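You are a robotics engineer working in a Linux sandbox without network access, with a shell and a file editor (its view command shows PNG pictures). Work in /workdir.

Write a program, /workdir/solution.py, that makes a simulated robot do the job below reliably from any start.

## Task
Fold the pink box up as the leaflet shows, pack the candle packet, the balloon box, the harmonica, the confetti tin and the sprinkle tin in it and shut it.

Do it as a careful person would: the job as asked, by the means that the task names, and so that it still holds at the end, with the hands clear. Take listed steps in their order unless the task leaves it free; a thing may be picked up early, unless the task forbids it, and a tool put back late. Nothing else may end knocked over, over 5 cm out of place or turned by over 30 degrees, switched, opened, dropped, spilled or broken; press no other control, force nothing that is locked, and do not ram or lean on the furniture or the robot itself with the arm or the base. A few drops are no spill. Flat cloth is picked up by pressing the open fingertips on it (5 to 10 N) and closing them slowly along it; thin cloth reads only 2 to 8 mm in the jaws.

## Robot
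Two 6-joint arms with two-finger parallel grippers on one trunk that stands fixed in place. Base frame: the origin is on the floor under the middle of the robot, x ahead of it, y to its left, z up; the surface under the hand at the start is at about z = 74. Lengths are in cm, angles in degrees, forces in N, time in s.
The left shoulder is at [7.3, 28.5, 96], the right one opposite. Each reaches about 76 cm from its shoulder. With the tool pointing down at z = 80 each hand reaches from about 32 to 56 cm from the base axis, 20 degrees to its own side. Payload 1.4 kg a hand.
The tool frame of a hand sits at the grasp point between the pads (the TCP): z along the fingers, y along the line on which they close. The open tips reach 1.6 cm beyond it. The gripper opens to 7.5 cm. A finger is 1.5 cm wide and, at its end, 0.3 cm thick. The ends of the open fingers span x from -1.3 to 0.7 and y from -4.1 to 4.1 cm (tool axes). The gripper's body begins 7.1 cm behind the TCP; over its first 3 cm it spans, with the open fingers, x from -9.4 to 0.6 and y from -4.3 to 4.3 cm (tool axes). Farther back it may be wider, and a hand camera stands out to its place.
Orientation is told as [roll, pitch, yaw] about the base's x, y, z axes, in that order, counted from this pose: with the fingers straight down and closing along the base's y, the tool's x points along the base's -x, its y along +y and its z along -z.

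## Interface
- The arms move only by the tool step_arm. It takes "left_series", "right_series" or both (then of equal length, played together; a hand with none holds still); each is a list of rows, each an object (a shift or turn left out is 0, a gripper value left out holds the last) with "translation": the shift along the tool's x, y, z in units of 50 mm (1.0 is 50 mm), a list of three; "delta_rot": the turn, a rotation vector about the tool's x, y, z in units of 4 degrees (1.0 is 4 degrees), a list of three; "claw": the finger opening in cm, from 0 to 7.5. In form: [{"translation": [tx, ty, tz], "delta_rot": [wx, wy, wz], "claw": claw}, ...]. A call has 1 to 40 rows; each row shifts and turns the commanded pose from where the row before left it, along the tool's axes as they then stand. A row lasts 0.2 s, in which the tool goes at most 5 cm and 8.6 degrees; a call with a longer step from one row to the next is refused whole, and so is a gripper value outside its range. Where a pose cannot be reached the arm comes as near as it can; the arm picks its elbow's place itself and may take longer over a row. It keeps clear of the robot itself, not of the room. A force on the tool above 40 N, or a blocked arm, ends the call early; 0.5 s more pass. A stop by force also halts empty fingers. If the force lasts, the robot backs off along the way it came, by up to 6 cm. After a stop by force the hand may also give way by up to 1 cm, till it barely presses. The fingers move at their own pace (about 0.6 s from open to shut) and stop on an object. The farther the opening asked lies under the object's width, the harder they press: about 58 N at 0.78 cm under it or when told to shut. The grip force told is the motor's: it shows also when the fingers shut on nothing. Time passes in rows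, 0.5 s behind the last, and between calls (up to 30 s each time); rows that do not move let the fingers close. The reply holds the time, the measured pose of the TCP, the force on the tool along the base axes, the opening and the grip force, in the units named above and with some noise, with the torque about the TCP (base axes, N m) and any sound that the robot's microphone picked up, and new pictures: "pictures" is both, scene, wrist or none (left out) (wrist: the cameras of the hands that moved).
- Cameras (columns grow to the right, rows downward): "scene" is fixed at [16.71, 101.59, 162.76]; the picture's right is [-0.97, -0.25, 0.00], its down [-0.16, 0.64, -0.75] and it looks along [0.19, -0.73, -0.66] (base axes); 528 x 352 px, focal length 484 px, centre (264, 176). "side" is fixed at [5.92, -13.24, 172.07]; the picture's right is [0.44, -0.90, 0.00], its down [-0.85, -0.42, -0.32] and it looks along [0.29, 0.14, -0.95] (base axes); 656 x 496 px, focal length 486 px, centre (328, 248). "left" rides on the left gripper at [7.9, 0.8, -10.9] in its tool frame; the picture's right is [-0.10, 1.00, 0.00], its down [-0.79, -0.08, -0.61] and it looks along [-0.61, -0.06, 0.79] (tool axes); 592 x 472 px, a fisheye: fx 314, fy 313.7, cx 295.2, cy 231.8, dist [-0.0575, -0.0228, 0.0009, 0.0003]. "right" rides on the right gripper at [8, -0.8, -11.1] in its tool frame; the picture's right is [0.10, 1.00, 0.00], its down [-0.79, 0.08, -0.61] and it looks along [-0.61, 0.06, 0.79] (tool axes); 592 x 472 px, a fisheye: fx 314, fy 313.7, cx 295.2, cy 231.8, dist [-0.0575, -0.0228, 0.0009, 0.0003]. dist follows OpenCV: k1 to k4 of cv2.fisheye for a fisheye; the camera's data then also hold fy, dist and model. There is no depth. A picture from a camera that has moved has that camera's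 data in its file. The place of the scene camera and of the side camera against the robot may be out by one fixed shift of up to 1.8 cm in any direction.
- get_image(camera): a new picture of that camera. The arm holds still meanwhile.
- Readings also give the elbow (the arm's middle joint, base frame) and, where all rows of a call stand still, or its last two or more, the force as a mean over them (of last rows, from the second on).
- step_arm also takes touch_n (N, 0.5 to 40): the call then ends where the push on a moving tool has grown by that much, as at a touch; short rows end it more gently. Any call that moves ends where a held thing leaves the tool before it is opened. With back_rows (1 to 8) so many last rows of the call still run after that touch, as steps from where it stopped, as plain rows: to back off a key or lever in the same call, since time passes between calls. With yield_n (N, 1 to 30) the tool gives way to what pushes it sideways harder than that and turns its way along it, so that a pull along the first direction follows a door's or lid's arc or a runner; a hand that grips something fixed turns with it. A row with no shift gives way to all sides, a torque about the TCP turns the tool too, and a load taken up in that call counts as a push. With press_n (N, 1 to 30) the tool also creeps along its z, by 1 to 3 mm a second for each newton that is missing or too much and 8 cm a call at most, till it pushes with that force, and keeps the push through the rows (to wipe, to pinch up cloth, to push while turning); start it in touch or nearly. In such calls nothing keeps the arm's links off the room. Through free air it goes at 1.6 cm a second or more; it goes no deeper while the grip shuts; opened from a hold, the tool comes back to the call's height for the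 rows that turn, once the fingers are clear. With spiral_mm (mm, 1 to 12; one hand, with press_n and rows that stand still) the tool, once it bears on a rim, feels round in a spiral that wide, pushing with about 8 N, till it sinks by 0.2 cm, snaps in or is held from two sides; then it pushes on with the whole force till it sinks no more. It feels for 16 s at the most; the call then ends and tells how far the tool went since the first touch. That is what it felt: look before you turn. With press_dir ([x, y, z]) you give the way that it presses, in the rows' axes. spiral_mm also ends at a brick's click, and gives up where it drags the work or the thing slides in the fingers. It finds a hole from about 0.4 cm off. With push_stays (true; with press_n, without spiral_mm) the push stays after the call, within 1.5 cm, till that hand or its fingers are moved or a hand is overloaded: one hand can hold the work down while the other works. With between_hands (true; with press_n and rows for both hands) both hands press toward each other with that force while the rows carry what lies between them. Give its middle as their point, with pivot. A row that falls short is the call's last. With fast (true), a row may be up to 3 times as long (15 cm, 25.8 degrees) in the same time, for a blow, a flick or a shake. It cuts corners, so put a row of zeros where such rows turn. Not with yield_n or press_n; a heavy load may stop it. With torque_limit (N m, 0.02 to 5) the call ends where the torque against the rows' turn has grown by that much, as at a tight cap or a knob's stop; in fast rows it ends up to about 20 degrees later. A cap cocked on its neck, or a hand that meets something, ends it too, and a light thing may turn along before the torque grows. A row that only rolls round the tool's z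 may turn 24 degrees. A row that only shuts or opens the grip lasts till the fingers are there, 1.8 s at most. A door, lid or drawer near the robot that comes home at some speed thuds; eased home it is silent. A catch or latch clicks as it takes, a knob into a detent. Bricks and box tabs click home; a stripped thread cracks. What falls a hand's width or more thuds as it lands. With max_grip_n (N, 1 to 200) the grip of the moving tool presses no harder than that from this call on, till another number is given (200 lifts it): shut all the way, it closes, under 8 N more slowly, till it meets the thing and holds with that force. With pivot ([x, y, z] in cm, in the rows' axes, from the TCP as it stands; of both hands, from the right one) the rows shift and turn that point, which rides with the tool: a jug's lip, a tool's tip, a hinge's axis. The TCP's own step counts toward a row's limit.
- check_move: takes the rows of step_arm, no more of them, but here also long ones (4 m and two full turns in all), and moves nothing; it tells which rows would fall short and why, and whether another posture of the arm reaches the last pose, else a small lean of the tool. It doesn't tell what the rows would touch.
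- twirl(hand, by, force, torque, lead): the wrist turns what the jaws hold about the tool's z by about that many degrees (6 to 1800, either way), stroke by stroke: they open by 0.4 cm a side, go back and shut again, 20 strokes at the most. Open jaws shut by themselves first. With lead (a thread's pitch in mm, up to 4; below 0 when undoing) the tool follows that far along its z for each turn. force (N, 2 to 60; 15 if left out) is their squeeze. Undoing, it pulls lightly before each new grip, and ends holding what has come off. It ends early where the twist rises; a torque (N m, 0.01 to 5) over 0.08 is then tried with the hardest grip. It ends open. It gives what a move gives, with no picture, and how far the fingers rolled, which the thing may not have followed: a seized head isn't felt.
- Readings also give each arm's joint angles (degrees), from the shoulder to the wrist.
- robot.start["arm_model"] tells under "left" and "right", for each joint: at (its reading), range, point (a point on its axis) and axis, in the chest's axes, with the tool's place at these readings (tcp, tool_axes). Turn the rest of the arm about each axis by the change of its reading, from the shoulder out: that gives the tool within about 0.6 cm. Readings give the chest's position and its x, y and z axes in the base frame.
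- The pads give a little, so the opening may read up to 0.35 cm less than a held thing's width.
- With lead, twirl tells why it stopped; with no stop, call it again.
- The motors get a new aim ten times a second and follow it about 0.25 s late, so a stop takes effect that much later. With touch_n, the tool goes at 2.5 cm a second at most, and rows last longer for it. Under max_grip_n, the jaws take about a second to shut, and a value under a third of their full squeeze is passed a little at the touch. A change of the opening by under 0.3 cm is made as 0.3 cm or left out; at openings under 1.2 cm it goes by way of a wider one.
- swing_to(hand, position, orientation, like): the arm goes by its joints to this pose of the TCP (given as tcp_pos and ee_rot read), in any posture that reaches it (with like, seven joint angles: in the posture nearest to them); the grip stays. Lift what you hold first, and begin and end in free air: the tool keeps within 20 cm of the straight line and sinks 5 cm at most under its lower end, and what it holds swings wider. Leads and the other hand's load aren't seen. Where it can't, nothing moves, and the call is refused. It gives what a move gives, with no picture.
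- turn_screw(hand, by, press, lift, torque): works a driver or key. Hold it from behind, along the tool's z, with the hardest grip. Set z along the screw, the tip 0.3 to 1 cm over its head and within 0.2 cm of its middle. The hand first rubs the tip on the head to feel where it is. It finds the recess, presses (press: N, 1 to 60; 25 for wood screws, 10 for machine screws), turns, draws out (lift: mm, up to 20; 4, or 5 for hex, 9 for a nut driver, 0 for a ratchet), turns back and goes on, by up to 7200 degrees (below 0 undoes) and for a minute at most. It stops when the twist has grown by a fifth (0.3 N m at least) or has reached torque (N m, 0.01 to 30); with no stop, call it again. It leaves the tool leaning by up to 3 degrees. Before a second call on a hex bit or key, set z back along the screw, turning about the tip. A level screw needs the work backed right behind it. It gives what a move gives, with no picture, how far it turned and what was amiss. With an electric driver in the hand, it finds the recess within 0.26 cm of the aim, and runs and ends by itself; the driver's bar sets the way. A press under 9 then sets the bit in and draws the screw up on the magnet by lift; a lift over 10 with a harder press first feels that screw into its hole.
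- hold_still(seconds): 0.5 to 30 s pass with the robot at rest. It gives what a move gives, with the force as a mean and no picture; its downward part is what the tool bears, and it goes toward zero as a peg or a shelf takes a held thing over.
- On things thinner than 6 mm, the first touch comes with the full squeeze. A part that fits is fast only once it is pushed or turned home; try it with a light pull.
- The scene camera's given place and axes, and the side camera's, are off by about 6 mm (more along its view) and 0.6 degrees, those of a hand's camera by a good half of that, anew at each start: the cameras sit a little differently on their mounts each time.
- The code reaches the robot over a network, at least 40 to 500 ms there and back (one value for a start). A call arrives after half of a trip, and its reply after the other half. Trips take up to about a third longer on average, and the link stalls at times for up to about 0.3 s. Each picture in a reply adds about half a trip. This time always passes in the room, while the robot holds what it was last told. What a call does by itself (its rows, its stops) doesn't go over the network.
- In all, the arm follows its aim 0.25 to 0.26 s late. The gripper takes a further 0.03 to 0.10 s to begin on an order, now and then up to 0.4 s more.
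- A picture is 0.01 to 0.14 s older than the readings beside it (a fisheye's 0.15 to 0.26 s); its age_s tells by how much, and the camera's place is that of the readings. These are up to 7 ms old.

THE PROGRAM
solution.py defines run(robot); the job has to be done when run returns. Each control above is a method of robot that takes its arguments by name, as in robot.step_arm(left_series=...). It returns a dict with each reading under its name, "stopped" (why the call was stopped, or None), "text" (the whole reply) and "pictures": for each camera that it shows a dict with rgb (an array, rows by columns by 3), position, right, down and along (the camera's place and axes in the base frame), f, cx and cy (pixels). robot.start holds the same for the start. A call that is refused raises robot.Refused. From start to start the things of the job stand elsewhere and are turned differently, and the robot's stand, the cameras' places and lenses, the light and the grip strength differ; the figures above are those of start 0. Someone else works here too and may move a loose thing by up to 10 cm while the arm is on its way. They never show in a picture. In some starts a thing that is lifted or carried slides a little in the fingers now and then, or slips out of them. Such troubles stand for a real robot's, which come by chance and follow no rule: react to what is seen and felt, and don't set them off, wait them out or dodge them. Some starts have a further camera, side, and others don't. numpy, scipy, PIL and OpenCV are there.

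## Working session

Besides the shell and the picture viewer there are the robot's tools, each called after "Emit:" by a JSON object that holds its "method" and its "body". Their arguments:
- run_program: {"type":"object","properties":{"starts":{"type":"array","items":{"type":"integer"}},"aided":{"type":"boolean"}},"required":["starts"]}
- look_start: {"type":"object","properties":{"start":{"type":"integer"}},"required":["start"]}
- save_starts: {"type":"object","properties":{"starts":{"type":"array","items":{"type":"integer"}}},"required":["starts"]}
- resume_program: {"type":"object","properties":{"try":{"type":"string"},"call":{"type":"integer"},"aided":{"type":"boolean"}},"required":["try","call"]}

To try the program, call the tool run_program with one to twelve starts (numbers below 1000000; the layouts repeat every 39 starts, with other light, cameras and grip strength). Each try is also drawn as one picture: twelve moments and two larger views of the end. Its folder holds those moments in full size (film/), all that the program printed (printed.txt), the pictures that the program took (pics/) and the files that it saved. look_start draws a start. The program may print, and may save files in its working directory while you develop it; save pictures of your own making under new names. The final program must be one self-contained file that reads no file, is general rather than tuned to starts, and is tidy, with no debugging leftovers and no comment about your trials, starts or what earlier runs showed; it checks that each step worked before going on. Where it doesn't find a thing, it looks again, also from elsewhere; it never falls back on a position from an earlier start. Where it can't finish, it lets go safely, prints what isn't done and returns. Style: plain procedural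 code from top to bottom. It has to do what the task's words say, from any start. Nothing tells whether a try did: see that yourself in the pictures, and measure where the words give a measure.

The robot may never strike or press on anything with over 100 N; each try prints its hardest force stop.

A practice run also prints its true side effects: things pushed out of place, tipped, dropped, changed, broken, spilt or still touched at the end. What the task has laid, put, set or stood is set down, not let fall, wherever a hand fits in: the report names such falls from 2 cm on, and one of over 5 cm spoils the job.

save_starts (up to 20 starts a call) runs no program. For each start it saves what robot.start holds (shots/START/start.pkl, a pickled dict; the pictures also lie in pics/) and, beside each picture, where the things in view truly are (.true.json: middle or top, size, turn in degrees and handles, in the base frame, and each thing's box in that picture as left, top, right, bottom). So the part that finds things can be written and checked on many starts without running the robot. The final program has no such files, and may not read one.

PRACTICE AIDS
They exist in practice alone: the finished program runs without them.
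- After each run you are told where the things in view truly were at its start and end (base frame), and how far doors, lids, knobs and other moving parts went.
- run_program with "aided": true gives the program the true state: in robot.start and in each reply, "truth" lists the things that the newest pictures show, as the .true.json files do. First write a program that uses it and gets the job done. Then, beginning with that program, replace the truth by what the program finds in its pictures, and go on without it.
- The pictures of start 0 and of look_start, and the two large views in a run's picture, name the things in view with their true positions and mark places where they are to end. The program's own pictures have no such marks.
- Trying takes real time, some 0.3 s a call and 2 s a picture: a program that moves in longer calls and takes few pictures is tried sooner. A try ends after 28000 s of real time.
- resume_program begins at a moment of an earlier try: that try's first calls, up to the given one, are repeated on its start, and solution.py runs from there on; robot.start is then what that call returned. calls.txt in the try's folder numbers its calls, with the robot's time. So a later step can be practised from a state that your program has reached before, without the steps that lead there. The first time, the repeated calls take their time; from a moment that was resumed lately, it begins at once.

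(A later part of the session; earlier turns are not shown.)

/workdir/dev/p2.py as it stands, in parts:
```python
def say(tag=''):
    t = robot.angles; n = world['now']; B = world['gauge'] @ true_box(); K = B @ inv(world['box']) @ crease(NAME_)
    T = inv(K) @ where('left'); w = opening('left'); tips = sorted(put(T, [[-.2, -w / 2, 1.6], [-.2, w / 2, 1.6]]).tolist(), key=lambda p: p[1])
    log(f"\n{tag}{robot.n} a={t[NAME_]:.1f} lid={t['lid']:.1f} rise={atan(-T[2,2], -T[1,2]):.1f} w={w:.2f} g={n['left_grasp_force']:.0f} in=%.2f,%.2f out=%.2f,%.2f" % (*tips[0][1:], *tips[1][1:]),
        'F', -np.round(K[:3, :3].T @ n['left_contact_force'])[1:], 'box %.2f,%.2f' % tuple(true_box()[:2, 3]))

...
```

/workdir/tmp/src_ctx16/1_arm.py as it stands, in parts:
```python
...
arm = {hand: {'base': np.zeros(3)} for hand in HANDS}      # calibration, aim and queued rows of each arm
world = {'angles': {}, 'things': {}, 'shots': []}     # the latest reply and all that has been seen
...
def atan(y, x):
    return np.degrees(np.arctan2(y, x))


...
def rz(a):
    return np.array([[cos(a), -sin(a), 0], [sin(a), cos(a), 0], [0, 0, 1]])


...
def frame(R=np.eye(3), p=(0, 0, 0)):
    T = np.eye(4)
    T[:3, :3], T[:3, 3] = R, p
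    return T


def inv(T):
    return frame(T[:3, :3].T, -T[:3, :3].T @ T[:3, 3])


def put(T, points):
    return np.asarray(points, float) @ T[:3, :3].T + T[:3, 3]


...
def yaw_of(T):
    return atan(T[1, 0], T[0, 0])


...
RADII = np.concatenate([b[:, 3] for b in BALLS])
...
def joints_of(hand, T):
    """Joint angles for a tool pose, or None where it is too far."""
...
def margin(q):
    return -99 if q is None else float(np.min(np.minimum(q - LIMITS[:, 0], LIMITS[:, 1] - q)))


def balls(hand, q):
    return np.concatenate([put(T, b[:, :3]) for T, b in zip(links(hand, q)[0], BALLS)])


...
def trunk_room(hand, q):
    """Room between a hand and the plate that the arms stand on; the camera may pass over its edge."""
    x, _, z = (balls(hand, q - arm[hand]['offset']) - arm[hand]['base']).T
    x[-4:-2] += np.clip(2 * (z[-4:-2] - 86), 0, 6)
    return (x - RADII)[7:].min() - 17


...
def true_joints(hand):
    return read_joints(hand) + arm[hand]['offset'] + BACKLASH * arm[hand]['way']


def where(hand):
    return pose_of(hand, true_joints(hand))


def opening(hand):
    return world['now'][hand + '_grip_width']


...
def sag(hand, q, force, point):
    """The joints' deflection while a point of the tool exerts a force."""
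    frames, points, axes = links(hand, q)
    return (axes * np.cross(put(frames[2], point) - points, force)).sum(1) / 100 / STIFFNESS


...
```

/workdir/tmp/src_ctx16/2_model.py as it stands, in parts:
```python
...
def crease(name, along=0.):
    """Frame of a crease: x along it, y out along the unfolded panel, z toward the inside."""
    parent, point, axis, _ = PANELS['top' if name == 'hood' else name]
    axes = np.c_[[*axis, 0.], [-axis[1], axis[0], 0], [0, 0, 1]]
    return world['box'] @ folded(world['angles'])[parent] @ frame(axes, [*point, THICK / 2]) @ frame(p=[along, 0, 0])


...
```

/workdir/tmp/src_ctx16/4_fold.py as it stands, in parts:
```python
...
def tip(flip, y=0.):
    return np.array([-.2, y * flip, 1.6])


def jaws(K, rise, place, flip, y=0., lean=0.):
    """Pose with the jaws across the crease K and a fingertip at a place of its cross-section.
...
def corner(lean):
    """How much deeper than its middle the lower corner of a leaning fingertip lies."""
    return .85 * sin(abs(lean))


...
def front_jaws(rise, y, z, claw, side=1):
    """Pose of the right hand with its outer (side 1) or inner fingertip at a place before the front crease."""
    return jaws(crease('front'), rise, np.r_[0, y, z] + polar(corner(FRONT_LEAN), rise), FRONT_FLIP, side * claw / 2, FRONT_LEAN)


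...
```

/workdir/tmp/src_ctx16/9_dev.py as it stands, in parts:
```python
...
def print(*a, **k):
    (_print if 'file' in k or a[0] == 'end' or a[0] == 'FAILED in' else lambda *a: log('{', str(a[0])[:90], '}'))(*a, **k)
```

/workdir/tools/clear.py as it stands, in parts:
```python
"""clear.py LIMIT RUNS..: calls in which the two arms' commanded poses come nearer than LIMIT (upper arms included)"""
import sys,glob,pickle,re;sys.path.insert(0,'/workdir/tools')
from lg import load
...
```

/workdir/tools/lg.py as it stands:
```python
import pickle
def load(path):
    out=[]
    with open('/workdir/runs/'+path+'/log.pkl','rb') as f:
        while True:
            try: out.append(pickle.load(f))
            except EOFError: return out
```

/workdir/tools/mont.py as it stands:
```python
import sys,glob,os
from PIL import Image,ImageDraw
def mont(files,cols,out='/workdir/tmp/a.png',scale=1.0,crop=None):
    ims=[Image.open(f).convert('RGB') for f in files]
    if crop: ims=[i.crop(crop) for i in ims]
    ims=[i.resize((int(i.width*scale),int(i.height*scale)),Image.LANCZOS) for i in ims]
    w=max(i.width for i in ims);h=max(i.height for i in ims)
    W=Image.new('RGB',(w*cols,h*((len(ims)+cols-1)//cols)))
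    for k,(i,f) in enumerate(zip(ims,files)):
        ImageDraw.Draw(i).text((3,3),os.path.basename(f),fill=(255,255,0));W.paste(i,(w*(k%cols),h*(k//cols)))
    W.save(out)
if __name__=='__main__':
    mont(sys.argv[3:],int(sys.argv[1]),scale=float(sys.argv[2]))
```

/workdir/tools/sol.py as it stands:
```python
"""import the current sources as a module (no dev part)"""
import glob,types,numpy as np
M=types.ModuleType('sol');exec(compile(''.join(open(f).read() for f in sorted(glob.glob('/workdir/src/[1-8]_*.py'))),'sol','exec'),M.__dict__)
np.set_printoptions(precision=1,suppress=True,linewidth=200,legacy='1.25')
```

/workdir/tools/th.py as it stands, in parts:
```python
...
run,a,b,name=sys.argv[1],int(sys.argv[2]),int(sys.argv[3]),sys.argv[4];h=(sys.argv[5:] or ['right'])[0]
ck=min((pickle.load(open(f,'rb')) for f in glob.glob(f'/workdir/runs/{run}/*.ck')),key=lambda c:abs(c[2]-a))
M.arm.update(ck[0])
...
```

```bash
cd /workdir; export OMP_NUM_THREADS=1 OPENBLAS_NUM_THREADS=1; for a in "44 211 229" "101 220 233" "48 227 240" "43 232 244" ; do set -- $a; echo == $1; python tools/w.py 129_start$1 $2 $3 fr,top,sL,sR,feL,feR left,right | awk '{print}' | cut -c1-120; done
```

```text
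== 44
211 fr=91 top=42 sL=52 sR=52 feL=106 feR=106 @41.5,14.2/1 r-0.0,-3.6,1.9 F1,8,-4 w5.5  
212 fr=90 top=42 sL=52 sR=52 feL=105 feR=105 @41.5,14.2/1 r0.1,-3.5,1.1 F1,6,-4 w5.5  
213 fr=89 top=49 sL=52 sR=52 feL=106 feR=106 @41.5,14.2/1 r-0.2,-4.2,-0.0 F-2,-3,-13 w5.5  
214 fr=88 top=49 sL=52 sR=52 feL=106 feR=106 @41.5,14.2/1 l-11.1,3.8,7.3 F0,0,0 w4.6  
216 fr=88 top=49 sL=52 sR=52 feL=106 feR=106 @41.5,14.2/1 l-11.5,3.4,2.2 F5,-3,-14 w4.5  
217 fr=88 top=49 sL=52 sR=52 feL=106 feR=106 @41.5,14.2/1 l-11.5,3.4,2.2 F4,-3,-11 w4.6  
218 fr=88 top=49 sL=52 sR=52 feL=106 feR=106 @41.5,14.2/1 l-11.5,3.3,2.2 F2,-4,-10 w4.6  
219 fr=88 top=49 sL=52 sR=52 feL=106 feR=106 @41.5,14.2/1 l-11.5,3.3,2.1 F2,-4,-8 w4.6  
220 fr=88 top=50 sL=67 sR=52 feL=103 feR=106 @41.5,14.2/1 l-10.7,3.4,6.5 F0,-1,1 w3.9  
221 fr=88 top=50 sL=66 sR=52 feL=103 feR=106 @41.5,14.2/1 l9.1,2.2,7.3 F2,0,0 w7.5  
223 fr=88 top=50 sL=66 sR=52 feL=103 feR=106 @41.5,14.2/1 l9.4,2.5,1.0 F2,0,0 w7.5  
224 fr=88 top=50 sL=66 sR=52 feL=103 feR=106 @41.5,14.2/1 l9.2,2.4,1.2 F0,0,1 w7.5  
225 fr=88 top=50 sL=66 sR=52 feL=103 feR=106 @41.5,14.2/1 l9.3,2.3,1.5 F-2,-1,1 w7.5  
226 fr=88 top=50 sL=66 sR=52 feL=103 feR=106 @41.5,14.2/1 l9.2,2.3,1.7 F-1,-1,1 w7.5  
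227 fr=88 top=50 sL=66 sR=78 feL=103 feR=95 @41.5,14.2/1 l8.2,2.4,0.2 F-4,0,-16 w4.3  
228 fr=88 top=50 sL=66 sR=76 feL=102 feR=96 @41.5,14.2/1 l9.5,2.5,8.2 F-1,0,1 w7.5  
== 101
220 fr=81 top=41 sL=51 sR=51 feL=93 feR=94 @40.9,14.8/1 r-0.1,-3.8,2.8 F2,4,-3 w6.5  
221 fr=91 top=39 sL=52 sR=51 feL=104 feR=104 @40.9,14.8/1 r-0.0,-3.6,2.2 F2,7,-4 w5.4  
222 fr=90 top=39 sL=52 sR=51 feL=103 feR=103 @40.9,14.8/1 r0.2,-3.7,1.1 F2,8,-6 w5.4  
223 fr=88 top=48 sL=52 sR=51 feL=106 feR=106 @40.9,14.8/1 r-0.3,-4.3,0.0 F0,-1,-14 w5.4  
224 fr=88 top=49 sL=52 sR=51 feL=106 feR=106 @40.9,14.8/1 l-11.0,3.7,7.4 F-1,0,0 w4.6  
226 fr=88 top=49 sL=52 sR=51 feL=105 feR=105 @40.9,14.8/1 l-11.5,3.5,2.3 F4,-2,-11 w4.6  
227 fr=88 top=49 sL=52 sR=51 feL=105 feR=105 @40.9,14.8/1 l-11.5,3.5,2.3 F3,-4,-13 w4.6  
228 fr=88 top=49 sL=52 sR=51 feL=105 feR=105 @40.9,14.8/1 l-11.5,3.4,2.1 F3,-4,-11 w4.6  
229 fr=88 top=49 sL=52 sR=51 feL=105 feR=105 @40.9,14.8/1 l-11.8,3.1,2.1 F2,-1,-4 w4.6  
230 fr=88 top=49 sL=67 sR=51 feL=102 feR=105 @40.9,14.8/1 l-10.7,3.5,6.5 F-1,0,1 w3.9  
231 fr=88 top=49 sL=67 sR=51 feL=102 feR=105 @40.9,14.8/1 l9.0,2.3,7.2 F1,0,-1 w7.5  
233 fr=88 top=49 sL=67 sR=51 feL=102 feR=105 @40.9,14.8/1 l9.8,2.6,1.3 F1,0,-1 w7.5  
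== 48
227 fr=70 top=46 sL=54 sR=52 feL=82 feR=83 @40.9,14.0/1 r-0.1,-4.4,2.7 F2,8,-4 w6.5  
228 fr=91 top=40 sL=55 sR=52 feL=106 feR=106 @40.9,14.0/1 r0.1,-3.4,2.1 F1,9,-4 w5.4  
229 fr=91 top=41 sL=55 sR=52 feL=105 feR=105 @40.9,14.0/1 r0.2,-3.5,1.1 F1,7,-5 w5.4  
230 fr=90 top=48 sL=55 sR=52 feL=108 feR=108 @40.9,14.1/1 r-0.3,-4.3,0.1 F0,-1,-15 w5.4  
231 fr=90 top=48 sL=55 sR=52 feL=107 feR=107 @40.9,14.1/1 l-11.1,3.4,8.3 F0,1,0 w4.6  
233 fr=89 top=48 sL=55 sR=52 feL=107 feR=107 @40.9,14.1/1 l-11.6,3.2,2.2 F2,-1,0 w4.6  
234 fr=89 top=48 sL=55 sR=52 feL=107 feR=107 @40.9,14.1/1 l-11.4,3.2,2.3 F0,-1,1 w4.6  
235 fr=89 top=48 sL=55 sR=52 feL=107 feR=107 @40.9,14.1/1 l-11.5,3.3,2.4 F-2,-1,0 w4.6  
236 fr=89 top=48 sL=55 sR=52 feL=107 feR=107 @40.9,14.1/1 l-11.8,3.3,2.4 F-1,1,1 w4.6  
237 fr=89 top=48 sL=86 sR=52 feL=90 feR=107 @40.9,14.0/1 l-10.8,3.4,7.2 F-1,0,1 w4.0  
238 fr=89 top=48 sL=85 sR=52 feL=90 feR=107 @40.9,14.0/1 l8.9,2.3,7.8 F2,0,-1 w7.5  
240 fr=89 top=48 sL=85 sR=52 feL=91 feR=107 @40.9,14.0/1 l9.2,2.1,1.7 F-1,1,-1 w7.5  
== 43
232 fr=91 top=37 sL=50 sR=50 feL=103 feR=103 @40.6,14.9/1 r0.0,-3.6,2.0 F2,8,-2 w5.4  
233 fr=91 top=37 sL=50 sR=50 feL=103 feR=103 @40.6,14.9/1 r0.0,-3.7,1.3 F0,6,-5 w5.4  
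234 fr=88 top=48 sL=50 sR=50 feL=106 feR=106 @40.6,14.9/1 r-0.5,-4.3,0.1 F-1,-1,-13 w5.4  
235 fr=88 top=48 sL=50 sR=50 feL=105 feR=105 @40.6,14.9/1 l-11.2,3.7,7.3 F0,0,0 w4.6  
237 fr=88 top=48 sL=50 sR=50 feL=105 feR=105 @40.6,14.9/1 l-11.4,3.6,2.2 F4,-1,-12 w4.6  
238 fr=88 top=48 sL=50 sR=50 feL=105 feR=105 @40.6,14.9/1 l-11.4,3.5,2.2 F3,-2,-7 w4.6  
239 fr=88 top=48 sL=50 sR=50 feL=105 feR=105 @40.6,14.9/1 l-11.5,3.5,2.1 F2,-3,-9 w4.6  
240 fr=88 top=48 sL=50 sR=50 feL=105 feR=105 @40.6,14.9/1 l-11.7,3.2,2.0 F0,-2,-3 w4.6  
241 fr=88 top=48 sL=76 sR=50 feL=95 feR=105 @40.6,14.8/0 l-10.6,3.5,6.5 F0,0,0 w4.0  
242 fr=88 top=48 sL=76 sR=50 feL=95 feR=105 @40.6,14.8/0 l9.1,2.7,7.3 F2,0,0 w7.5  
244 fr=88 top=48 sL=76 sR=50 feL=95 feR=105 @40.6,14.8/0 l9.9,2.6,1.5 F0,-1,-1 w7.5  
```

```bash
cd /workdir; export OMP_NUM_THREADS=1 OPENBLAS_NUM_THREADS=1; cat tools/clear.py; cat tools/sol.py; cat > tmp/touch.py <<'E'
import sys,glob,pickle;sys.path.insert(0,'/workdir/tools')
from lg import load
from sol import *
np.set_printoptions(precision=1,suppress=True,linewidth=200)
for run,n in [a.split(':') for a in sys.argv[1:]]:
    n=int(n);L=load(run)
    cks=[pickle.load(open(f,'rb')) for f in glob.glob(f'/workdir/runs/{run}/*.ck')]
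    ck=min(cks,key=lambda c:abs(c[2]-n));M.arm.update(ck[0]);M.world.update(ck[1])
    r=[e for e in L if e[0]=='call' and e[1]==n][0][4];M.world['now']=r
    B=M.world['box'];q={h:M.true_joints(h) for h in M.HANDS}
    A,C=M.balls('left',q['left']),M.balls('right',q['right'])
    D=np.linalg.norm(A[:,None]-C[None],axis=2)-M.RADII[:,None]-M.RADII;i,j=np.unravel_index(D.argmin(),D.shape)
    low=A[:,2]-M.RADII-74
    print(run,n,'clear %.1f'%D.min(),i,j,'low',low[7:],'trunk %.1f'%M.trunk_room('left',q['left']),'q',q['left'],'F',r['left_contact_force'],'M',r['left_moment'],'FR',r['right_contact_force'])
    T=M.where('left');print('  tool x,y,z in box',(M.inv(B)@T)[:3,:3].T.round(2).tolist(), 'body corners',M.put(M.inv(B)@T,[(-9.4,y,z) for y in (-4.3,4.3) for z in (-7.1,-10.1)]).round(1).tolist())
E
python tmp/touch.py 129_start44:216 129_start101:226 129_start48:233 129_start43:237
```

```text
"""clear.py LIMIT RUNS..: calls in which the two arms' commanded poses come nearer than LIMIT (upper arms included)"""
import sys,glob,pickle,re;sys.path.insert(0,'/workdir/tools')
from lg import load
from sol import *
def P(r,h):
    ro,p,y=r[h+'_ee_rot'];return M.frame(M.rz(y)@M.ry(p)@M.rx(ro)@M.DOWN,r[h+'_tcp_pos'])
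def B(h,T):
    q=M.joints_of(h,T)
    if q is None: return None
    p=M.links(h,q)[1]
    return np.r_[M.balls(h,q),np.linspace(p[1],p[2],6)]
RAD=np.r_[M.RADII,[4.5]*6]
def cl(A,C):
    a,b=B('left',A),B('right',C)
    if a is None or b is None: return 99,0,0
    D=np.linalg.norm(a[:,None]-b[None],axis=2)-RAD[:,None]-RAD
    return (round(float(D.min()),1),*map(int,np.unravel_index(D.argmin(),D.shape)))
lim=float(sys.argv[1])
for name in sys.argv[2:]:
    C={};prev={};out=[];L=load(name)
    cks=sorted((int(f.split('/')[-1].split('_')[0]),f) for f in glob.glob(f'/workdir/runs/{name}/[0-9]*.ck'))
    if cks and cks[0][0]>60:
        a=pickle.load(open(cks[0][1],'rb'))[0];C={h:a[h]['command'] for h in M.HANDS};prev=dict(C)
    for e in L:
        if e[0]!='call' or e[2] in('get_image','check_move'): continue
        r=e[4];k=e[3];best=(99,)
        if e[2]=='swing_to':
            h=k['hand'];ro,p,y=k['orientation'];C[h]=M.frame(M.rz(y)@M.ry(p)@M.rx(ro)@M.DOWN,k['position'])
        elif len(C)==2:
            why=next((str(v) for kk,v in r.items() if 'out of reach' in kk),'');row=int(why.split()[1]) if why else int(r['stopped'].split()[3]) if r['stopped'] else 99
            for i in range(min(row,max(len(k.get(h+'_series',[])) for h in M.HANDS))):
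                for h in M.HANDS:
                    if h+'_series' in k: C[h]=C[h]@M.row_pose(k[h+'_series'][i])
                best=min(best,(*cl(C['left'],C['right']),i+1))
            if best[0]<lim or 'other' in why+str(r['stopped']):
                fn=[f for n,f in cks if n<e[1]]
                out.append(f"{e[1]}{fn[-1].split('/')[-1].split('_',1)[1][:-3] if fn else ''}{''.join(h[0] for h in M.HANDS if h+'_series' in k).upper()}{best}".replace(' ','')+('HIT' if 'other' in why+str(r['stopped']) else ''))
            if why: C={}
        for h in M.HANDS:
            prev[h]=P(r,h)
            if r['stopped'] and len(C)==2: C[h]=prev[h]
    print(name,*out)
"""import the current sources as a module (no dev part)"""
import glob,types,numpy as np
M=types.ModuleType('sol');exec(compile(''.join(open(f).read() for f in sorted(glob.glob('/workdir/src/[1-8]_*.py'))),'sol','exec'),M.__dict__)
np.set_printoptions(precision=1,suppress=True,linewidth=200,legacy='1.25')
129_start44 216 clear 4.9 18 7 low [ 6.9 11.5  7.6  5.8  3.7  1.7  1.7  4.   3.9  6.2  6.1 14.6 13.1  2.5  2.6] trunk 7.8 q [ -8.9  37.2 141.    9.7  45.1  78.6] F [-5.3, 3.1, 14.5] M [1.59, -0.22, 0.5] FR [2.8, 2.6, 13.1]
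  tool x,y,z in box [[-0.0, -0.7, 0.71], [-1.0, 0.0, -0.0], [0.0, -0.71, -0.7]] body corners [[-7.0, 16.1, 1.6], [-7.0, 18.3, 3.7], [-15.6, 16.2, 1.6], [-15.6, 18.3, 3.7]]
129_start101 226 clear 4.9 18 7 low [ 6.6 11.3  7.6  5.8  3.7  1.7  1.7  4.   4.   6.2  6.2 14.7 13.1  2.6  2.7] trunk 7.0 q [-11.8  37.4 140.5  12.6  44.9  75.2] F [-3.7, 2.0, 11.0] M [1.23, -0.15, 0.42] FR [0.2, 1.9, 12.8]
  tool x,y,z in box [[0.0, -0.69, 0.72], [-1.0, -0.0, -0.0], [0.0, -0.72, -0.69]] body corners [[-7.0, 16.3, 1.6], [-7.0, 18.5, 3.7], [-15.6, 16.3, 1.6], [-15.6, 18.4, 3.7]]
129_start48 233 clear 4.6 18 7 low [ 7.  11.6  7.7  5.9  3.8  1.8  1.8  4.   4.   6.2  6.2 14.6 13.1  2.6  2.6] trunk 6.6 q [ -7.9  35.5 144.4   7.2  45.1  80.7] F [-1.6, 1.1, 0.4] M [-0.02, 0.0, 0.01] FR [0.6, 0.7, 15.2]
  tool x,y,z in box [[0.0, -0.7, 0.71], [-1.0, 0.0, 0.01], [-0.01, -0.71, -0.7]] body corners [[-7.0, 16.0, 1.6], [-7.0, 18.1, 3.7], [-15.6, 16.0, 1.7], [-15.6, 18.1, 3.8]]
129_start43 237 clear 4.8 18 7 low [ 6.7 11.3  7.6  5.8  3.7  1.7  1.7  3.9  3.9  6.1  6.1 14.6 13.1  2.5  2.5] trunk 6.6 q [-11.9  36.4 143.2  10.4  45.4  75.5] F [-4.5, 1.4, 11.5] M [1.23, -0.19, 0.41] FR [0.3, 3.0, 12.2]
  tool x,y,z in box [[0.01, -0.7, 0.71], [-1.0, -0.01, -0.0], [0.01, -0.71, -0.7]] body corners [[-7.1, 16.4, 1.6], [-7.1, 18.5, 3.7], [-15.7, 16.2, 1.6], [-15.7, 18.4, 3.7]]
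```

```bash
cd /workdir; export OMP_NUM_THREADS=1 OPENBLAS_NUM_THREADS=1; cat tools/looks.py tools/look_test.py tools/look_show.py tools/lg.py; ls runs/129_start44/pics | sed -n '60,200p' | tr '\n' ' '
```

```text
"""dataset of look pictures with truth"""
import sys,glob,pickle,os;sys.path.insert(0,'/workdir/tools')
from lg import load
import numpy as np,cv2
N={'sideL':'left side','sideR':'right side','front earL':'left front ear','front earR':'right front ear','back earL':'left back ear','back earR':'right back ear','front':'front wall','top':'wall top','inner':'inner wall','back':'back wall','lid':'lid','flap':'lid flap','wingL':'left lid wing','wingR':'right lid wing'}
def looks(run):
    out=[];ang={};pics=[p for p in sorted(glob.glob(f'/workdir/runs/{run}/pics/*.png'),key=lambda p:int(os.path.basename(p).split('_')[0])) if '/000_' not in p];k=-1
    for e in load(run):
        if e[0]=='call':
            k+=e[2]=='get_image'
            t={x['name'].replace('pink box ',''):x for x in e[4].get('truth') or []}
            ang.update({n:t[m]['now'] for n,m in N.items() if m in t})
        if e[0]=='look':
            d=dict(e[4]);t={x['name'].replace('pink box ',''):x for x in d['truth'] or []}
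            d.update(pic=pics[k],run=run,n=e[1],hand=e[2],names=e[3],true=dict(ang),fresh={n for n,m in N.items() if m in t},tb=t.get('pink box'),things={k:v for k,v in t.items() if k not in N.values() and k!='pink box'})
            del d['truth'];out.append(d)
    return out
if __name__=='__main__':
    D=[]
    for r in sorted(glob.glob('/workdir/runs/11[6-9]_*')+glob.glob('/workdir/runs/1[2-9]?_*')):
        r=os.path.basename(r)
        if not os.path.exists(f'/workdir/runs/{r}/log.pkl'): continue
        L=looks(r);pics=sorted(glob.glob(f'/workdir/runs/{r}/pics/*.png'))
        assert all(d['hand'] in d['pic'] for d in L),r
        D+=L
    pickle.dump(D,open('/workdir/tmp/looks.pkl','wb'))
"""look_test.py [filter expr] : run look on logged pictures, prior from truth of the previous look"""
import sys,time;sys.path.insert(0,'/workdir/tools')
from lookset import *
from multiprocessing import Pool
REF={r['i']:r['cam'] for r in pickle.load(open('/workdir/tmp/ba.pkl','rb')) if r['q']>.5}
def one(i):
    d=D[i];p=setup(d);M.take=lambda h:p;M.send=M.go=lambda *a,**k:None;M.above=lambda *a:None;M.arm[d['hand']].update(claw=0,aim=0);t=time.time()
    names=[k for k in d['names']];T=d['true'];alt=d.get('or_else',())
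    if d['step']=='close_front' and 'front' in names and 'real' not in d:
        names=['front']
        if T['front']>75:
            M.world['angles'].update({'front':87,'front earL':105,'front earR':105})
            if T['sideL']>68: M.world['angles'].update({'sideL':78,'front earL':93});names=['sideL']
            if T['sideR']>70: M.world['angles'].update({'sideR':80,'front earR':92});names=['sideR']
            if T['inner']>70: M.world['angles'].update({'sideR':88,'sideL':88,'front earL':90,'front earR':90,'front':90,'top':T['top'],'inner':T['inner']});names=[]
        if d['angles'].get('inner',0)>80: names=[]
        if names==[] or d['angles'].get('front',0)>80>T['front']: names=[];M.world['angles'].update(M.LOCKED);alt=[{'front':52,'top':38,'inner':56,'sideL':67,'sideR':67,'front earL':75,'front earR':75}]
    if names==['back','lid'] and d['step']=='raise_back' and T['back']>30: M.world['angles'].update(back=45,lid=10)
    try: M.look(d['hand'],*names,or_else=alt)
    except M.Trouble: pass
    B=tbox(d);tips=M.put(d['tool'],[0,0,1.6])
    if i in REF: B=d['eye']@M.inv(REF[i])
    e=(M.put(M.inv(M.world['box']),tips)-M.put(M.inv(B),tips))[:2] if B is not None else np.zeros(2)
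    ns=[('top' if n=='hood' else n) for n in names]
    return dict(i=i,e=e,yaw=M.yaw_of(M.inv(B)@M.world['box']) if B is not None else 0,q=M.world['quality'][0]/(10+sum(M.world['quality'])),t=time.time()-t,shove=M.gap(B,d['box']) if B is not None else (0,0),
        a={n:(M.angle(n),d['true'].get(n,0)) for n in d['fresh'] if n in ns or abs(M.angle(n)-d['true'].get(n,0))>6},box=M.world['box'],angles=M.world['angles'])
def line(r):
    d=D[r['i']];return f"{r['i']} {d['run'][:3]}/{d['run'][9:]} {d['n']} {d['hand'][0]} e={r['e'][0]:.2f},{r['e'][1]:.2f} y{r['yaw']:.1f} q{r['q']:.2f} sh{r['shove'][0]:.1f}/{r['shove'][1]:.0f} "+' '.join(f'{n}={a:.0f}/{b:.0f}' for n,(a,b) in r['a'].items() if abs(a-b)>3)
if __name__=='__main__':
    import os;exec(os.environ.get('X',''))
    I=[i for i,d in enumerate(D) if eval(sys.argv[1])]
    with Pool(2) as P:R=P.map(one,I,8)
    pickle.dump(R,open('/workdir/tmp/look_res.pkl','wb'))
    E=np.array([np.linalg.norm(r['e']) for r in R]);A=np.array([abs(a-b) for r in R for n,(a,b) in r['a'].items()])
    print(len(R),'t %.1f'%np.mean([r['t'] for r in R]),'pos mm',np.percentile(10*E,[50,90,99]),'ang',np.percentile(A,[50,90,99]),'q',np.percentile([100*r['q'] for r in R],[1,10,50]))
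    bad=[r for r in R if np.linalg.norm(r['e'])>float(sys.argv[2]) or any(abs(a-b)>float(sys.argv[3]) for a,b in r['a'].values())]
    print(len(bad),'bad')
    for r in bad[:int(sys.argv[4]) if sys.argv[4:] else 25]:print(line(r))
"""look_show.py SCALE COLS idx.. : fitted borders (green fits, red misses)"""
import sys;sys.path.insert(0,'/workdir/tools')
from lookset import *
ims=[]
for i in sys.argv[3:]:
    d=D[int(i.rstrip('tr'))];p=setup(d);M.take=lambda h:p;M.send=lambda:None;keep={}
    if i.endswith('t'): cam,ang,*_=M.fit_edges(p,M.inv(tbox(d))@d['eye'],d['true'],{},(8,4,3),(1,1,.15,.5,.5,3))
    elif i.endswith('r'):
        r={r['i']:r for r in pickle.load(open('/workdir/tmp/look_res.pkl','rb'))}[int(i[:-1])];cam,ang,*_=M.fit_edges(p,M.inv(r['box'])@d['eye'],r['angles'],{},(4,3),(1,1,.2,.6,.6,3))
    else:
        f=M.fit_edges
        def spy(*a,**k):
            r=f(*a,**k);keep['r']=r;return r
        M.fit_edges=spy;M.look(d['hand'],*d['names']);M.fit_edges=f;cam,ang=keep['r'][:2]
    im=cv2.resize((255*(p['rgb']/255)**.7).astype(np.uint8),None,fx=2,fy=2,interpolation=cv2.INTER_CUBIC)
    _,_,px,n=M.expected_edges(p,cam,ang);found,_=M.find_edges(p,cam,ang,5);e=M.misfit(p,cam,ang,found)
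    for u in px:cv2.circle(im,tuple((2*u+1).astype(int)),2,(0,0,255),-1)
    for u,x,nn in zip(found[2],e,found[3]):cv2.circle(im,tuple((2*(u+x*nn)+1).astype(int)),2,(0,255,0) if abs(x)<1.5 else (255,255,0) if x>0 else (255,0,0),-1)
    cv2.putText(im,i,(5,30),0,1,(255,255,0),2);ims.append(im[:720])
sheet(ims,int(sys.argv[2]),float(sys.argv[1]))
import pickle
def load(path):
    out=[]
    with open('/workdir/runs/'+path+'/log.pkl','rb') as f:
        while True:
            try: out.append(pickle.load(f))
            except EOFError: return out
094_left.png 098_left.json 098_left.png 101_left.json 101_left.png 105_left.json 105_left.png 107_left.json 107_left.png 111_left.json 111_left.png 114_left.json 114_left.png 116_left.json 116_left.png 125_left.json 125_left.png 129_left.json 129_left.png 132_left.json 132_left.png 136_left.json 136_left.png 139_left.json 139_left.png 143_left.json 143_left.png 146_left.json 146_left.png 149_left.json 149_left.png 152_left.json 152_left.png 156_left.json 156_left.png 158_left.json 158_left.png 163_left.json 163_left.png 165_left.json 165_left.png 171_left.json 171_left.png 173_left.json 173_left.png 175_left.json 175_left.png 185_left.json 185_left.png 188_left.json 188_left.png 192_left.json 192_left.png 195_left.json 195_left.png 198_left.json 198_left.png 202_left.json 202_left.png 205_left.json 205_left.png 208_left.json 208_left.png 211_left.json 211_left.png 213_left.json 213_left.png 215_left.json 215_left.png 219_right.json 219_right.png 221_right.json 221_right.png 223_right.json 223_right.png 225_right.json 225_right.png 228_right.json 228_right.png 230_right.json 230_right.png 233_left.json 233_left.png 236_right.json 236_right.png 248_right.json 248_right.png 258_left.json 258_left.png 265_left.json 265_left.png 273_left.json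 273_left.png 305_left.json 305_left.png 307_left.json 307_left.png 309_left.json 309_left.png 318_left.json 318_left.png 320_left.json 320_left.png 322_left.json 322_left.png 324_left.json 324_left.png 332_left.json 332_left.png 334_left.json 334_left.png 336_left.json 336_left.png 338_left.json 338_left.png 345_left.json 345_left.png 347_left.json 347_left.png 349_left.json 349_left.png 351_left.json 351_left.png 
```

```bash
cd /workdir; export OMP_NUM_THREADS=1 OPENBLAS_NUM_THREADS=1; cat tools/lookset.py; cd runs/129_start44/pics; python /workdir/tools/mont.py 2 1 305_left.png 318_left.png 320_left.png 273_left.png
```

```text
"""set M up as it was at a logged look"""
import sys,pickle,glob;sys.path.insert(0,'/workdir/tools')
from sol import *
import cv2
D=pickle.load(open('/workdir/tmp/looks.pkl','rb'))
def setup(d):
    h=d['hand'];o=M.other(h);T={h:d['tool'],o:d['other']};w={h:d['claw'],o:d['other_claw']}
    M.where=lambda x:T[x];M.opening=lambda x:w[x];M.true_joints=lambda x:M.joints_of(x,T[x])
    M.arm[h]['mount']=M.inv(d['tool'])@d['eye']
    if M.arm[h].get('run')!=d['run']:
        M.arm[h]['run']=d['run'];M.arm[h]['white']=pickle.load(open(f"/workdir/runs/{d['run']}/prepare.ck",'rb'))[0][h].get('white',110) if glob.glob(f"/workdir/runs/{d['run']}/prepare.ck") else 110
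    M.world.update(box=d['box'].copy(),angles=dict(d['angles']))
    return M.coloured({**d['lens'],'rgb':cv2.imread(d['pic'])[...,::-1].copy()},h)
def tbox(d):
    b=d['tb'];return b and (np.eye(4) if d['gauge'] is None else d['gauge'])@M.frame(M.rz(b['yaw']),[*b['centre'][:2],74])
def sheet(ims,cols,scale,out='/workdir/tmp/a.png'):
    ims=[cv2.resize(i,None,fx=scale,fy=scale,interpolation=cv2.INTER_AREA) for i in ims];ims+=[0*ims[0]]*(-len(ims)%cols)
    cv2.imwrite(out,np.vstack([np.hstack(ims[i:i+cols]) for i in range(0,len(ims),cols)])[...,::-1])
```

View /workdir/tmp/a.png

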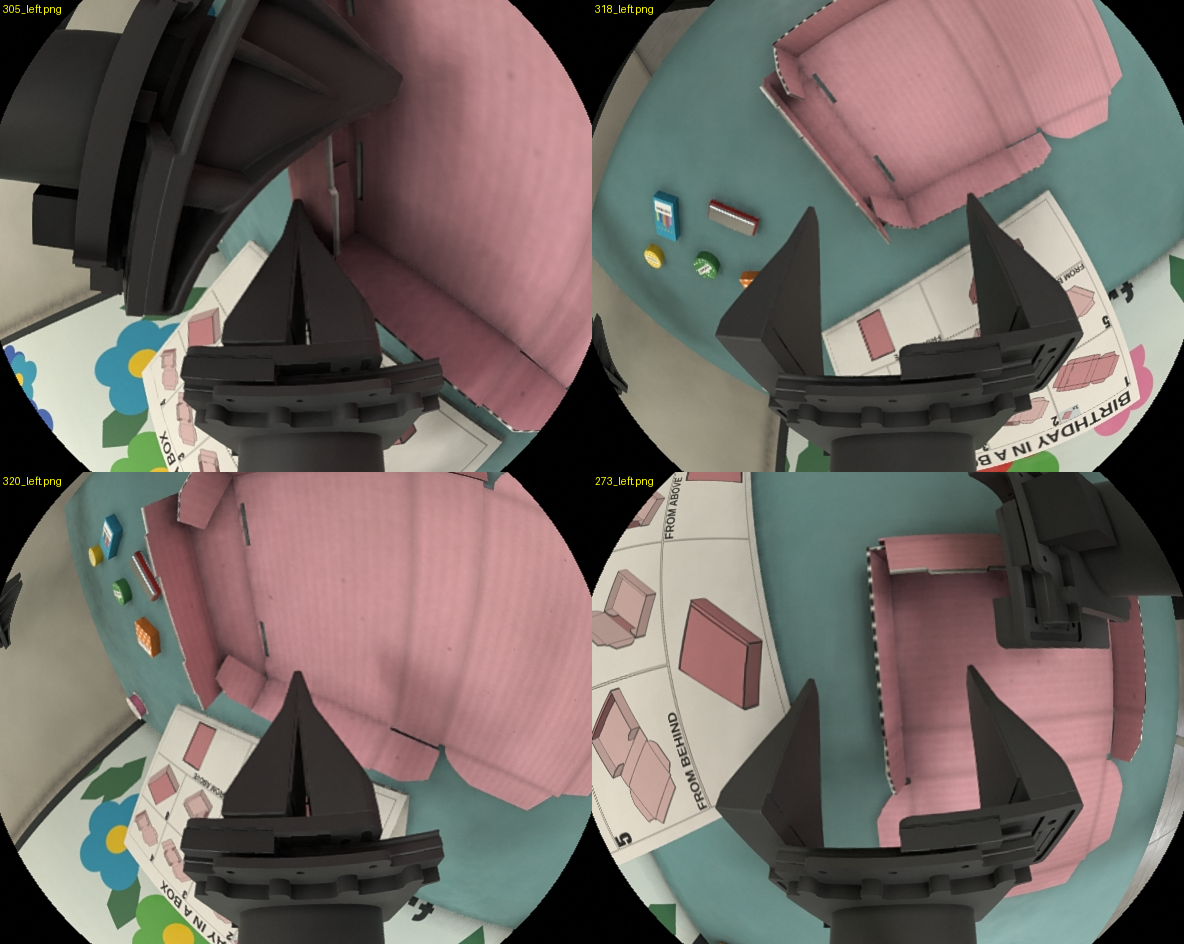

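```bash
cd /workdir; export OMP_NUM_THREADS=1 OPENBLAS_NUM_THREADS=1; python tools/clear.py 3 129_start105 129_start42 129_start43 129_start45 129_start46 129_start51 129_start53 129_start88 129_start101 2>&1 | cut -c1-900; python tools/w.py 129_start105 302 311 fr,top,sL,sR left,right
```

```text
129_start105 309stand_far_sideL(1.2,18,7,12)HIT 316stand_far_sideL(1.1,18,7,7) 351stand_far_sideL(1.1,18,7,12)HIT 358stand_far_sideL(1.0,18,7,1) 384stand_far_sideL(1.1,18,7,12)HIT 391stand_far_sideL(1.0,18,7,1) 422stand_far_sideL(1.1,18,7,12)HIT 429stand_far_sideL(1.1,18,7,1)
129_start42 285squeeze_frontL(2.9,21,13,4) 291catch_tabsL(1.5,21,13,2) 293catch_tabsL(1.5,21,13,1) 533hook_frontL(2.8,14,17,3) 534hook_frontL(2.3,14,17,3)
129_start43 274catch_tabsL(1.7,18,7,2) 276catch_tabsL(1.7,18,7,1) 528hook_frontR(2.9,20,17,3) 533hook_frontL(2.7,14,17,3) 534hook_frontL(2.7,14,17,1) 535hook_frontL(2.5,14,17,1)
129_start45 241roll_hoodL(2.7,18,7,26) 242roll_hoodL(2.8,18,7,1) 519hook_frontR(2.0,14,17,3) 520hook_frontL(1.8,14,17,3) 521hook_frontL(1.5,14,17,3) 522hook_frontR(2.4,14,17,1)
129_start46 271catch_tabsL(2.7,16,13,4) 273catch_tabsL(1.6,21,13,2) 275catch_tabsL(1.3,18,7,1) 277catch_tabsR(0.8,18,7,4) 280catch_tabsL(2.1,18,7,1) 326squeeze_frontR(2.8,16,13,3) 331catch_tabsL(2.7,16,13,4) 333catch_tabsL(1.7,21,13,2) 335catch_tabsL(1.3,18,7,1) 337catch_tabsL(1.2,21,13,6) 582hook_frontR(2.6,20,17,3) 583hook_frontL(2.5,14,17,3) 584hook_frontL(2.2,14,17,3) 585hook_frontR(2.9,14,17,1)
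129_start51 225crease_frontR(2.9,16,21,1) 234crease_frontL(2.0,18,7,9) 243roll_hoodL(2.4,18,7,26) 244roll_hoodL(2.5,18,7,1) 245roll_hoodL(2.8,18,7,1) 264catch_tabsL(2.6,18,15,5) 266catch_tabsL(1.3,18,7,2) 268catch_tabsL(0.6,18,7,1) 270catch_tabsL(0.6,18,7,1) 271catch_tabsL(2.6,18,15,1) 272catch_tabsL(2.7,18,15,1) 273catch_tabsL(2.9,18,15,1) 519hook_frontR(2.8,20,17,3) 521hook_frontL(2.5,14,17,3) 522hook_frontR(1.2,14,17,3) 523hook_frontL(1.0,14,17,2) 524hook_frontL(0.6,14,17,3) 525hook_frontR(1.4,14,17,1) 526hook_frontL(2.2,14,17,2) 527hook_frontL(2.0,14,17,2) 528hook_frontR(2.6,14,17,1)
129_start53 203crease_frontR(2.8,16,21,1) 244catch_tabsL(2.4,18,7,2) 246catch_tabsL(2.4,18,7,1) 505hook_frontR(2.8,14,17,3) 506hook_frontL(2.1,14,17,3) 507hook_frontL(1.7,14,17,3) 508hook_frontL(1.2,14,17,3) 509hook_frontR(2.1,14,17,1) 510hook_frontL(2.9,14,17,3) 511hook_frontL(2.9,14,17,1) 512hook_frontL(2.7,14,17,2)
129_start88 275crease_frontR(2.8,16,21,1) 276crease_frontR(2.7,16,21,1) 284crease_frontL(2.0,18,7,10) 288stand_far_sideL(2.0,18,7,12) 289stand_far_sideL(2.6,18,13,1) 291roll_hoodL(2.1,18,7,26) 292roll_hoodL(2.9,18,7,1) 305squeeze_frontR(2.4,16,13,2) 308squeeze_frontL(1.9,16,13,4) 309squeeze_frontR(2.0,16,13,1) 310squeeze_frontR(2.5,16,13,1) 311catch_tabsL(2.2,16,13,1) 313catch_tabsL(1.6,18,7,2) 315catch_tabsL(-0.1,18,7,2) 317catch_tabsL(-0.1,18,7,1) 318catch_tabsL(2.3,18,17,1) 319catch_tabsL(2.3,18,17,1) 582hook_frontR(1.8,20,17,3) 584hook_frontR(2.3,14,17,3) 585hook_frontL(1.3,20,17,3) 586hook_frontL(1.3,20,17,1) 587hook_frontR(1.3,20,17,1) 588hook_frontL(1.2,14,17,3) 589hook_frontL(0.9,14,17,3) 590hook_frontR(1.3,12,17,1) 591hook_frontL(1.9,12,17,3) 592hook_frontL(1.8,12,17,3) 593hook_frontL(1.8,12,17,1) 594hook_frontR(2.5,14,17,1)
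129_start101 271catch_tabsL(2.0,18,7,2) 273catch_tabsL(1.6,18,7,1) 275catch_tabsL(1.7,18,7,3) 276catch_tabsR(1.3,18,7,4) 279catch_tabsL(2.4,18,7,1) 601hook_frontR(1.8,14,17,3) 602hook_frontL(1.6,14,17,3) 603hook_frontL(1.3,14,17,3) 604hook_frontR(2.2,14,17,1) 607hook_frontL(2.8,14,17,3)
302 fr=88 top=48 sL=76 sR=51 @41.4,14.5/2 l-11.1,3.8,6.6 F-1,0,2 w4.0  
303 fr=88 top=48 sL=76 sR=51 @41.4,14.5/2 l8.8,2.6,7.5 F2,1,-1 w7.5  
305 fr=88 top=48 sL=76 sR=51 @41.4,14.5/2 l9.2,2.5,1.6 F0,0,0 w7.5  
306 fr=88 top=48 sL=76 sR=51 @41.4,14.5/2 l9.1,2.3,1.4 F0,1,-1 w7.5  
307 fr=88 top=48 sL=76 sR=51 @41.4,14.5/2 l8.8,2.1,1.4 F2,-1,-1 w7.5  
308 fr=88 top=48 sL=76 sR=51 @41.4,14.5/2 l9.1,2.3,1.7 F-1,-1,1 w7.5  
309 fr=88 top=49 sL=76 sR=79 @41.4,14.5/2 l8.1,2.8,-0.2 F-4,1,-14 w4.3  
310 fr=88 top=49 sL=76 sR=79 @41.4,14.5/2  
311 fr=88 top=48 sL=76 sR=79 @41.4,14.5/2 r-0.1,-4.1,0.7 F1,2,-2 w5.5  
```

```bash
cd /workdir; export OMP_NUM_THREADS=1 OPENBLAS_NUM_THREADS=1; cat > tmp/opt1.py <<'E'
import sys,pickle,glob;sys.path.insert(0,'/workdir/tools')
from sol import *
from itertools import product
for h in M.HANDS: M.arm[h].update(offset=np.zeros(6),base=np.zeros(3))
def cmd(h,T,push=(0,0,0),point=(0,0,1.6)):
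    q=M.joints_of(h,T)
    if q is None: return None
    s=M.sag(h,q,np.array(push,float),point);return q+s/max(1,np.abs(s).max()/12.5)
def cl(ql,qr):
    if ql is None: return -99,0,0
    A,B=M.balls('left',ql),M.balls('right',qr);D=np.linalg.norm(A[:,None]-B[None],axis=2)-M.RADII[:,None]-M.RADII
    return round(D.min(),1),*np.unravel_index(D.argmin(),D.shape)
BOX=[(41,14.5,2),(39,13,0),(42,15.5,3),(40,14,-2),(43,14,1)]
def ev(fl,fr):
    o=[]
    for x,y,a in BOX:
        M.world.update(box=M.frame(M.rz(a),[x,y,74]),angles={})
        ls=fl();rs=fr();o.append((min(cl(l,r) for l in ls for r in rs),min(M.margin(l) for l in ls),min(l[2] if l is not None else 0 for l in ls)))
    return min(c for c,_,_ in o),round(min(m for _,m,_ in o)),round(min(m for *_,m in o))
def hold():
    T=M.front_jaws(91,-5.35,.13,5.4,-1);return [cmd('right',T,[0,0,-17],M.tip(-1,-2.7)),cmd('right',T)]
def pinch():
    T=M.front_jaws(90,.1,.7,.9);return [cmd('right',T),cmd('right',T,[0,0,-20])]
if __name__=='__main__':
  for al,lean in product((-2.5,-4),(-30,-35,-40)):
    def f():
        o=[]
        for claw in (7.5,4.3):
            T=M.jaws(M.crease('sideR',al),92,[0,-4.2,.13+M.corner(lean)],-1,-claw/2,lean)
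            o+=[cmd('left',T),cmd('left',T,M.crease('sideR')[:3,:3]@[0,-3,-22],M.tip(-1,-claw/2))]
        return o
    print('far',al,lean,ev(f,hold))
  for al,lean in product((3.5,4.5),(45,41,38)):
    print('near',al,lean,ev(lambda:[cmd('left',M.jaws(M.crease('sideL',al),90,[0,y,z],1,0,lean)) for y,z in ((1.8,2),(-1.9,2),(1,7),(1.8,8))],hold))
  for al,rise,lean,sp in product((-6,-7),(150,),(-3,-8,-13),(0,12,24)):
    def f():
        P=lambda z:M.jaws(M.crease('front',al),rise,[0,-.35,M.WALL+.55+z],-1,0,lean)@M.frame(M.rz(sp))
        return [cmd('left',P(1.5)),cmd('left',P(0),[0,0,-13]),cmd('left',P(4))]
    print('ridge',al,rise,lean,sp,ev(f,pinch))
E
python tmp/opt1.py
```

```text
far -2.5 -30 ((0.8, 18, 13), 25, 81)
far -2.5 -35 ((1.3, 18, 13), 27, 80)
far -2.5 -40 ((2.0, 18, 13), 29, 79)
far -4 -30 ((1.5, 18, 13), 28, 80)
far -4 -35 ((2.2, 18, 13), 30, 79)
far -4 -40 ((3.0, 18, 13), 31, 78)
near 3.5 45 ((1.9, 18, 7), 28, 128)
near 3.5 41 ((1.1, 18, 7), 27, 129)
near 3.5 38 ((0.5, 18, 7), 26, 130)
near 4.5 45 ((2.7, 18, 7), 29, 127)
near 4.5 41 ((1.8, 18, 7), 28, 129)
near 4.5 38 ((1.2, 18, 7), 27, 129)
ridge -6 150 -3 0 ((2.7, 18, 7), 28, 71)
ridge -6 150 -3 12 ((2.6, 16, 13), 28, 71)
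ridge -6 150 -3 24 ((2.1, 16, 13), 28, 72)
ridge -6 150 -8 0 ((3.2, 21, 13), 28, 56)
ridge -6 150 -8 12 ((3.0, 20, 13), 28, 57)
ridge -6 150 -8 24 ((2.8, 16, 13), 28, 58)
ridge -6 150 -13 0 ((3.4, 21, 13), 9, 33)
ridge -6 150 -13 12 ((3.4, 21, 13), 10, 34)
ridge -6 150 -13 24 ((3.3, 21, 13), 11, 37)
ridge -7 150 -3 0 ((2.9, 18, 7), 28, 66)
ridge -7 150 -3 12 ((3.5, 16, 13), 28, 66)
ridge -7 150 -3 24 ((2.9, 16, 13), 28, 68)
ridge -7 150 -8 0 ((3.5, 18, 7), 26, 49)
ridge -7 150 -8 12 ((4.0, 21, 13), 26, 50)
ridge -7 150 -8 24 ((3.6, 16, 13), 27, 52)
ridge -7 150 -13 0 ((-99, 0, 0), -99, 0)
ridge -7 150 -13 12 ((-99, 0, 0), -99, 0)
ridge -7 150 -13 24 ((4.2, 21, 13), 1, 17)
```

```bash
cd /workdir; export OMP_NUM_THREADS=1 OPENBLAS_NUM_THREADS=1; cat > tmp/ridge.py <<'E'
import sys,glob,pickle;sys.path.insert(0,'/workdir/tools')
from lg import load
from sol import *
for f in sorted(glob.glob('/workdir/runs/12[39]_*/*_catch_tabs.ck')):
    run=f.split('/')[3];a,w,n=pickle.load(open(f,'rb'));M.arm.update(a);M.world.update(w);L=load(run)
    C={e[1]:e[4] for e in L if e[0]=='call'};tr={}
    for k in range(n-5,n+1): tr.update({x['name'].replace('pink box ',''):x for x in C[k].get('truth') or []})
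    p=tr['pink box'];B=w['gauge']@M.frame(M.rz(p['yaw']),[*p['centre'][:2],74])
    R=M.inv(B)@M.where('right');E=M.inv(B)@w['box'];tip=M.put(R,[0,0,1.6])
    nxt=min((g for g in glob.glob(f'/workdir/runs/{run}/*_press_home.ck') if int(g.split('/')[-1].split('_')[0])>n),default=None)
    lk=[e[4]['box'] for e in L if e[0]=='look' and e[1]>n]
    print(run,n,'fr %.0f top %.0f in %.0f'%tuple(tr[k]['now'] for k in('front wall','wall top','inner wall')),'w%.2f'%M.opening('right'),'tip %.2f %.2f %.2f'%tuple(tip),'yaw %.1f'%M.atan(R[0,1]*np.sign(R[1,1]),abs(R[1,1])),
      'old box err y@6 %.2f'%(M.put(E,[6,-6.3,0])[1]+6.3),'yaw %.1f'%M.yaw_of(E))
E
python tmp/ridge.py
```

```text
123_start39 228 fr 90 top 72 in 109 w0.84 tip -0.22 -6.34 0.90 yaw -0.1 old box err y@6 -0.08 yaw -0.2
123_start40 260 fr 90 top 71 in 109 w0.85 tip -0.17 -6.29 0.84 yaw -0.0 old box err y@6 0.11 yaw -0.0
123_start49 306 fr 15 top 70 in 2 w0.22 tip -0.05 -10.51 1.55 yaw 0.6 old box err y@6 -5.27 yaw -0.7
123_start49 331 fr 17 top 68 in 4 w0.22 tip 0.07 -10.49 2.00 yaw 0.2 old box err y@6 -4.92 yaw -1.0
123_start52 271 fr 90 top 72 in 109 w0.86 tip -0.10 -6.28 0.75 yaw 0.5 old box err y@6 0.00 yaw -0.5
123_start62 226 fr 12 top 43 in -0 w0.00 tip -0.11 -5.60 1.30 yaw -0.4 old box err y@6 -0.06 yaw -0.2
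123_start62 305 fr 14 top 74 in 1 w0.22 tip -0.61 -10.51 1.41 yaw 1.2 old box err y@6 -4.87 yaw -1.3
123_start62 331 fr 16 top 73 in 1 w0.22 tip 0.16 -10.45 1.56 yaw 1.1 old box err y@6 -4.79 yaw -1.4
123_start62 357 fr 15 top 73 in 1 w0.22 tip 0.24 -10.46 1.52 yaw 0.5 old box err y@6 -4.77 yaw -0.8
123_start66 283 fr 44 top 52 in -4 w0.63 tip 0.23 -9.25 2.60 yaw 0.7 old box err y@6 -4.68 yaw -0.9
123_start66 325 fr 18 top 70 in 0 w0.21 tip 0.97 -10.40 1.76 yaw 0.0 old box err y@6 -4.72 yaw -0.5
123_start66 351 fr 21 top 64 in 4 w0.21 tip 0.87 -10.46 2.33 yaw 0.2 old box err y@6 -4.66 yaw -0.2
123_start66 377 fr 21 top 65 in 4 w0.21 tip 1.19 -10.44 2.30 yaw -0.0 old box err y@6 -4.59 yaw -0.0
129_start101 268 fr 80 top 86 in 16 w4.28 tip 0.12 -5.02 1.15 yaw 0.6 old box err y@6 0.64 yaw -0.1
129_start101 324 fr 90 top 71 in 109 w0.85 tip -0.16 -6.38 0.80 yaw 0.5 old box err y@6 -0.12 yaw -0.8
129_start42 288 fr 90 top 72 in 109 w0.84 tip -0.03 -6.40 0.83 yaw 0.2 old box err y@6 -0.11 yaw -0.3
129_start43 271 fr 90 top 70 in 110 w0.84 tip -0.10 -6.28 0.82 yaw 0.1 old box err y@6 0.29 yaw -0.3
129_start44 258 fr 80 top 81 in 11 w4.26 tip 0.16 -5.02 1.28 yaw -0.5 old box err y@6 0.67 yaw 0.6
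129_start45 262 fr 90 top 70 in 110 w0.86 tip -0.29 -6.25 0.77 yaw 0.2 old box err y@6 0.11 yaw -0.4
129_start46 270 fr 81 top 83 in 13 w4.28 tip 0.16 -4.96 1.25 yaw 0.1 old box err y@6 0.70 yaw -0.2
129_start46 330 fr 90 top 70 in 110 w0.84 tip -0.12 -6.34 0.86 yaw -0.1 old box err y@6 -0.11 yaw -0.0
129_start48 272 fr 90 top -1 in 129 w3.04 tip 0.17 -5.23 0.72 yaw 0.0 old box err y@6 1.15 yaw -0.2
129_start48 335 fr 91 top 58 in 121 w0.84 tip -0.26 -6.27 0.78 yaw 0.2 old box err y@6 0.28 yaw -0.4
129_start51 263 fr 90 top 71 in 109 w0.84 tip -0.14 -6.31 0.87 yaw 0.7 old box err y@6 -0.26 yaw -1.0
129_start53 241 fr 90 top 73 in 107 w0.86 tip -0.21 -6.28 0.68 yaw 0.8 old box err y@6 -0.05 yaw -1.0
129_start88 310 fr 90 top 70 in 110 w0.85 tip -0.13 -6.32 0.89 yaw -0.8 old box err y@6 0.14 yaw 0.8
```

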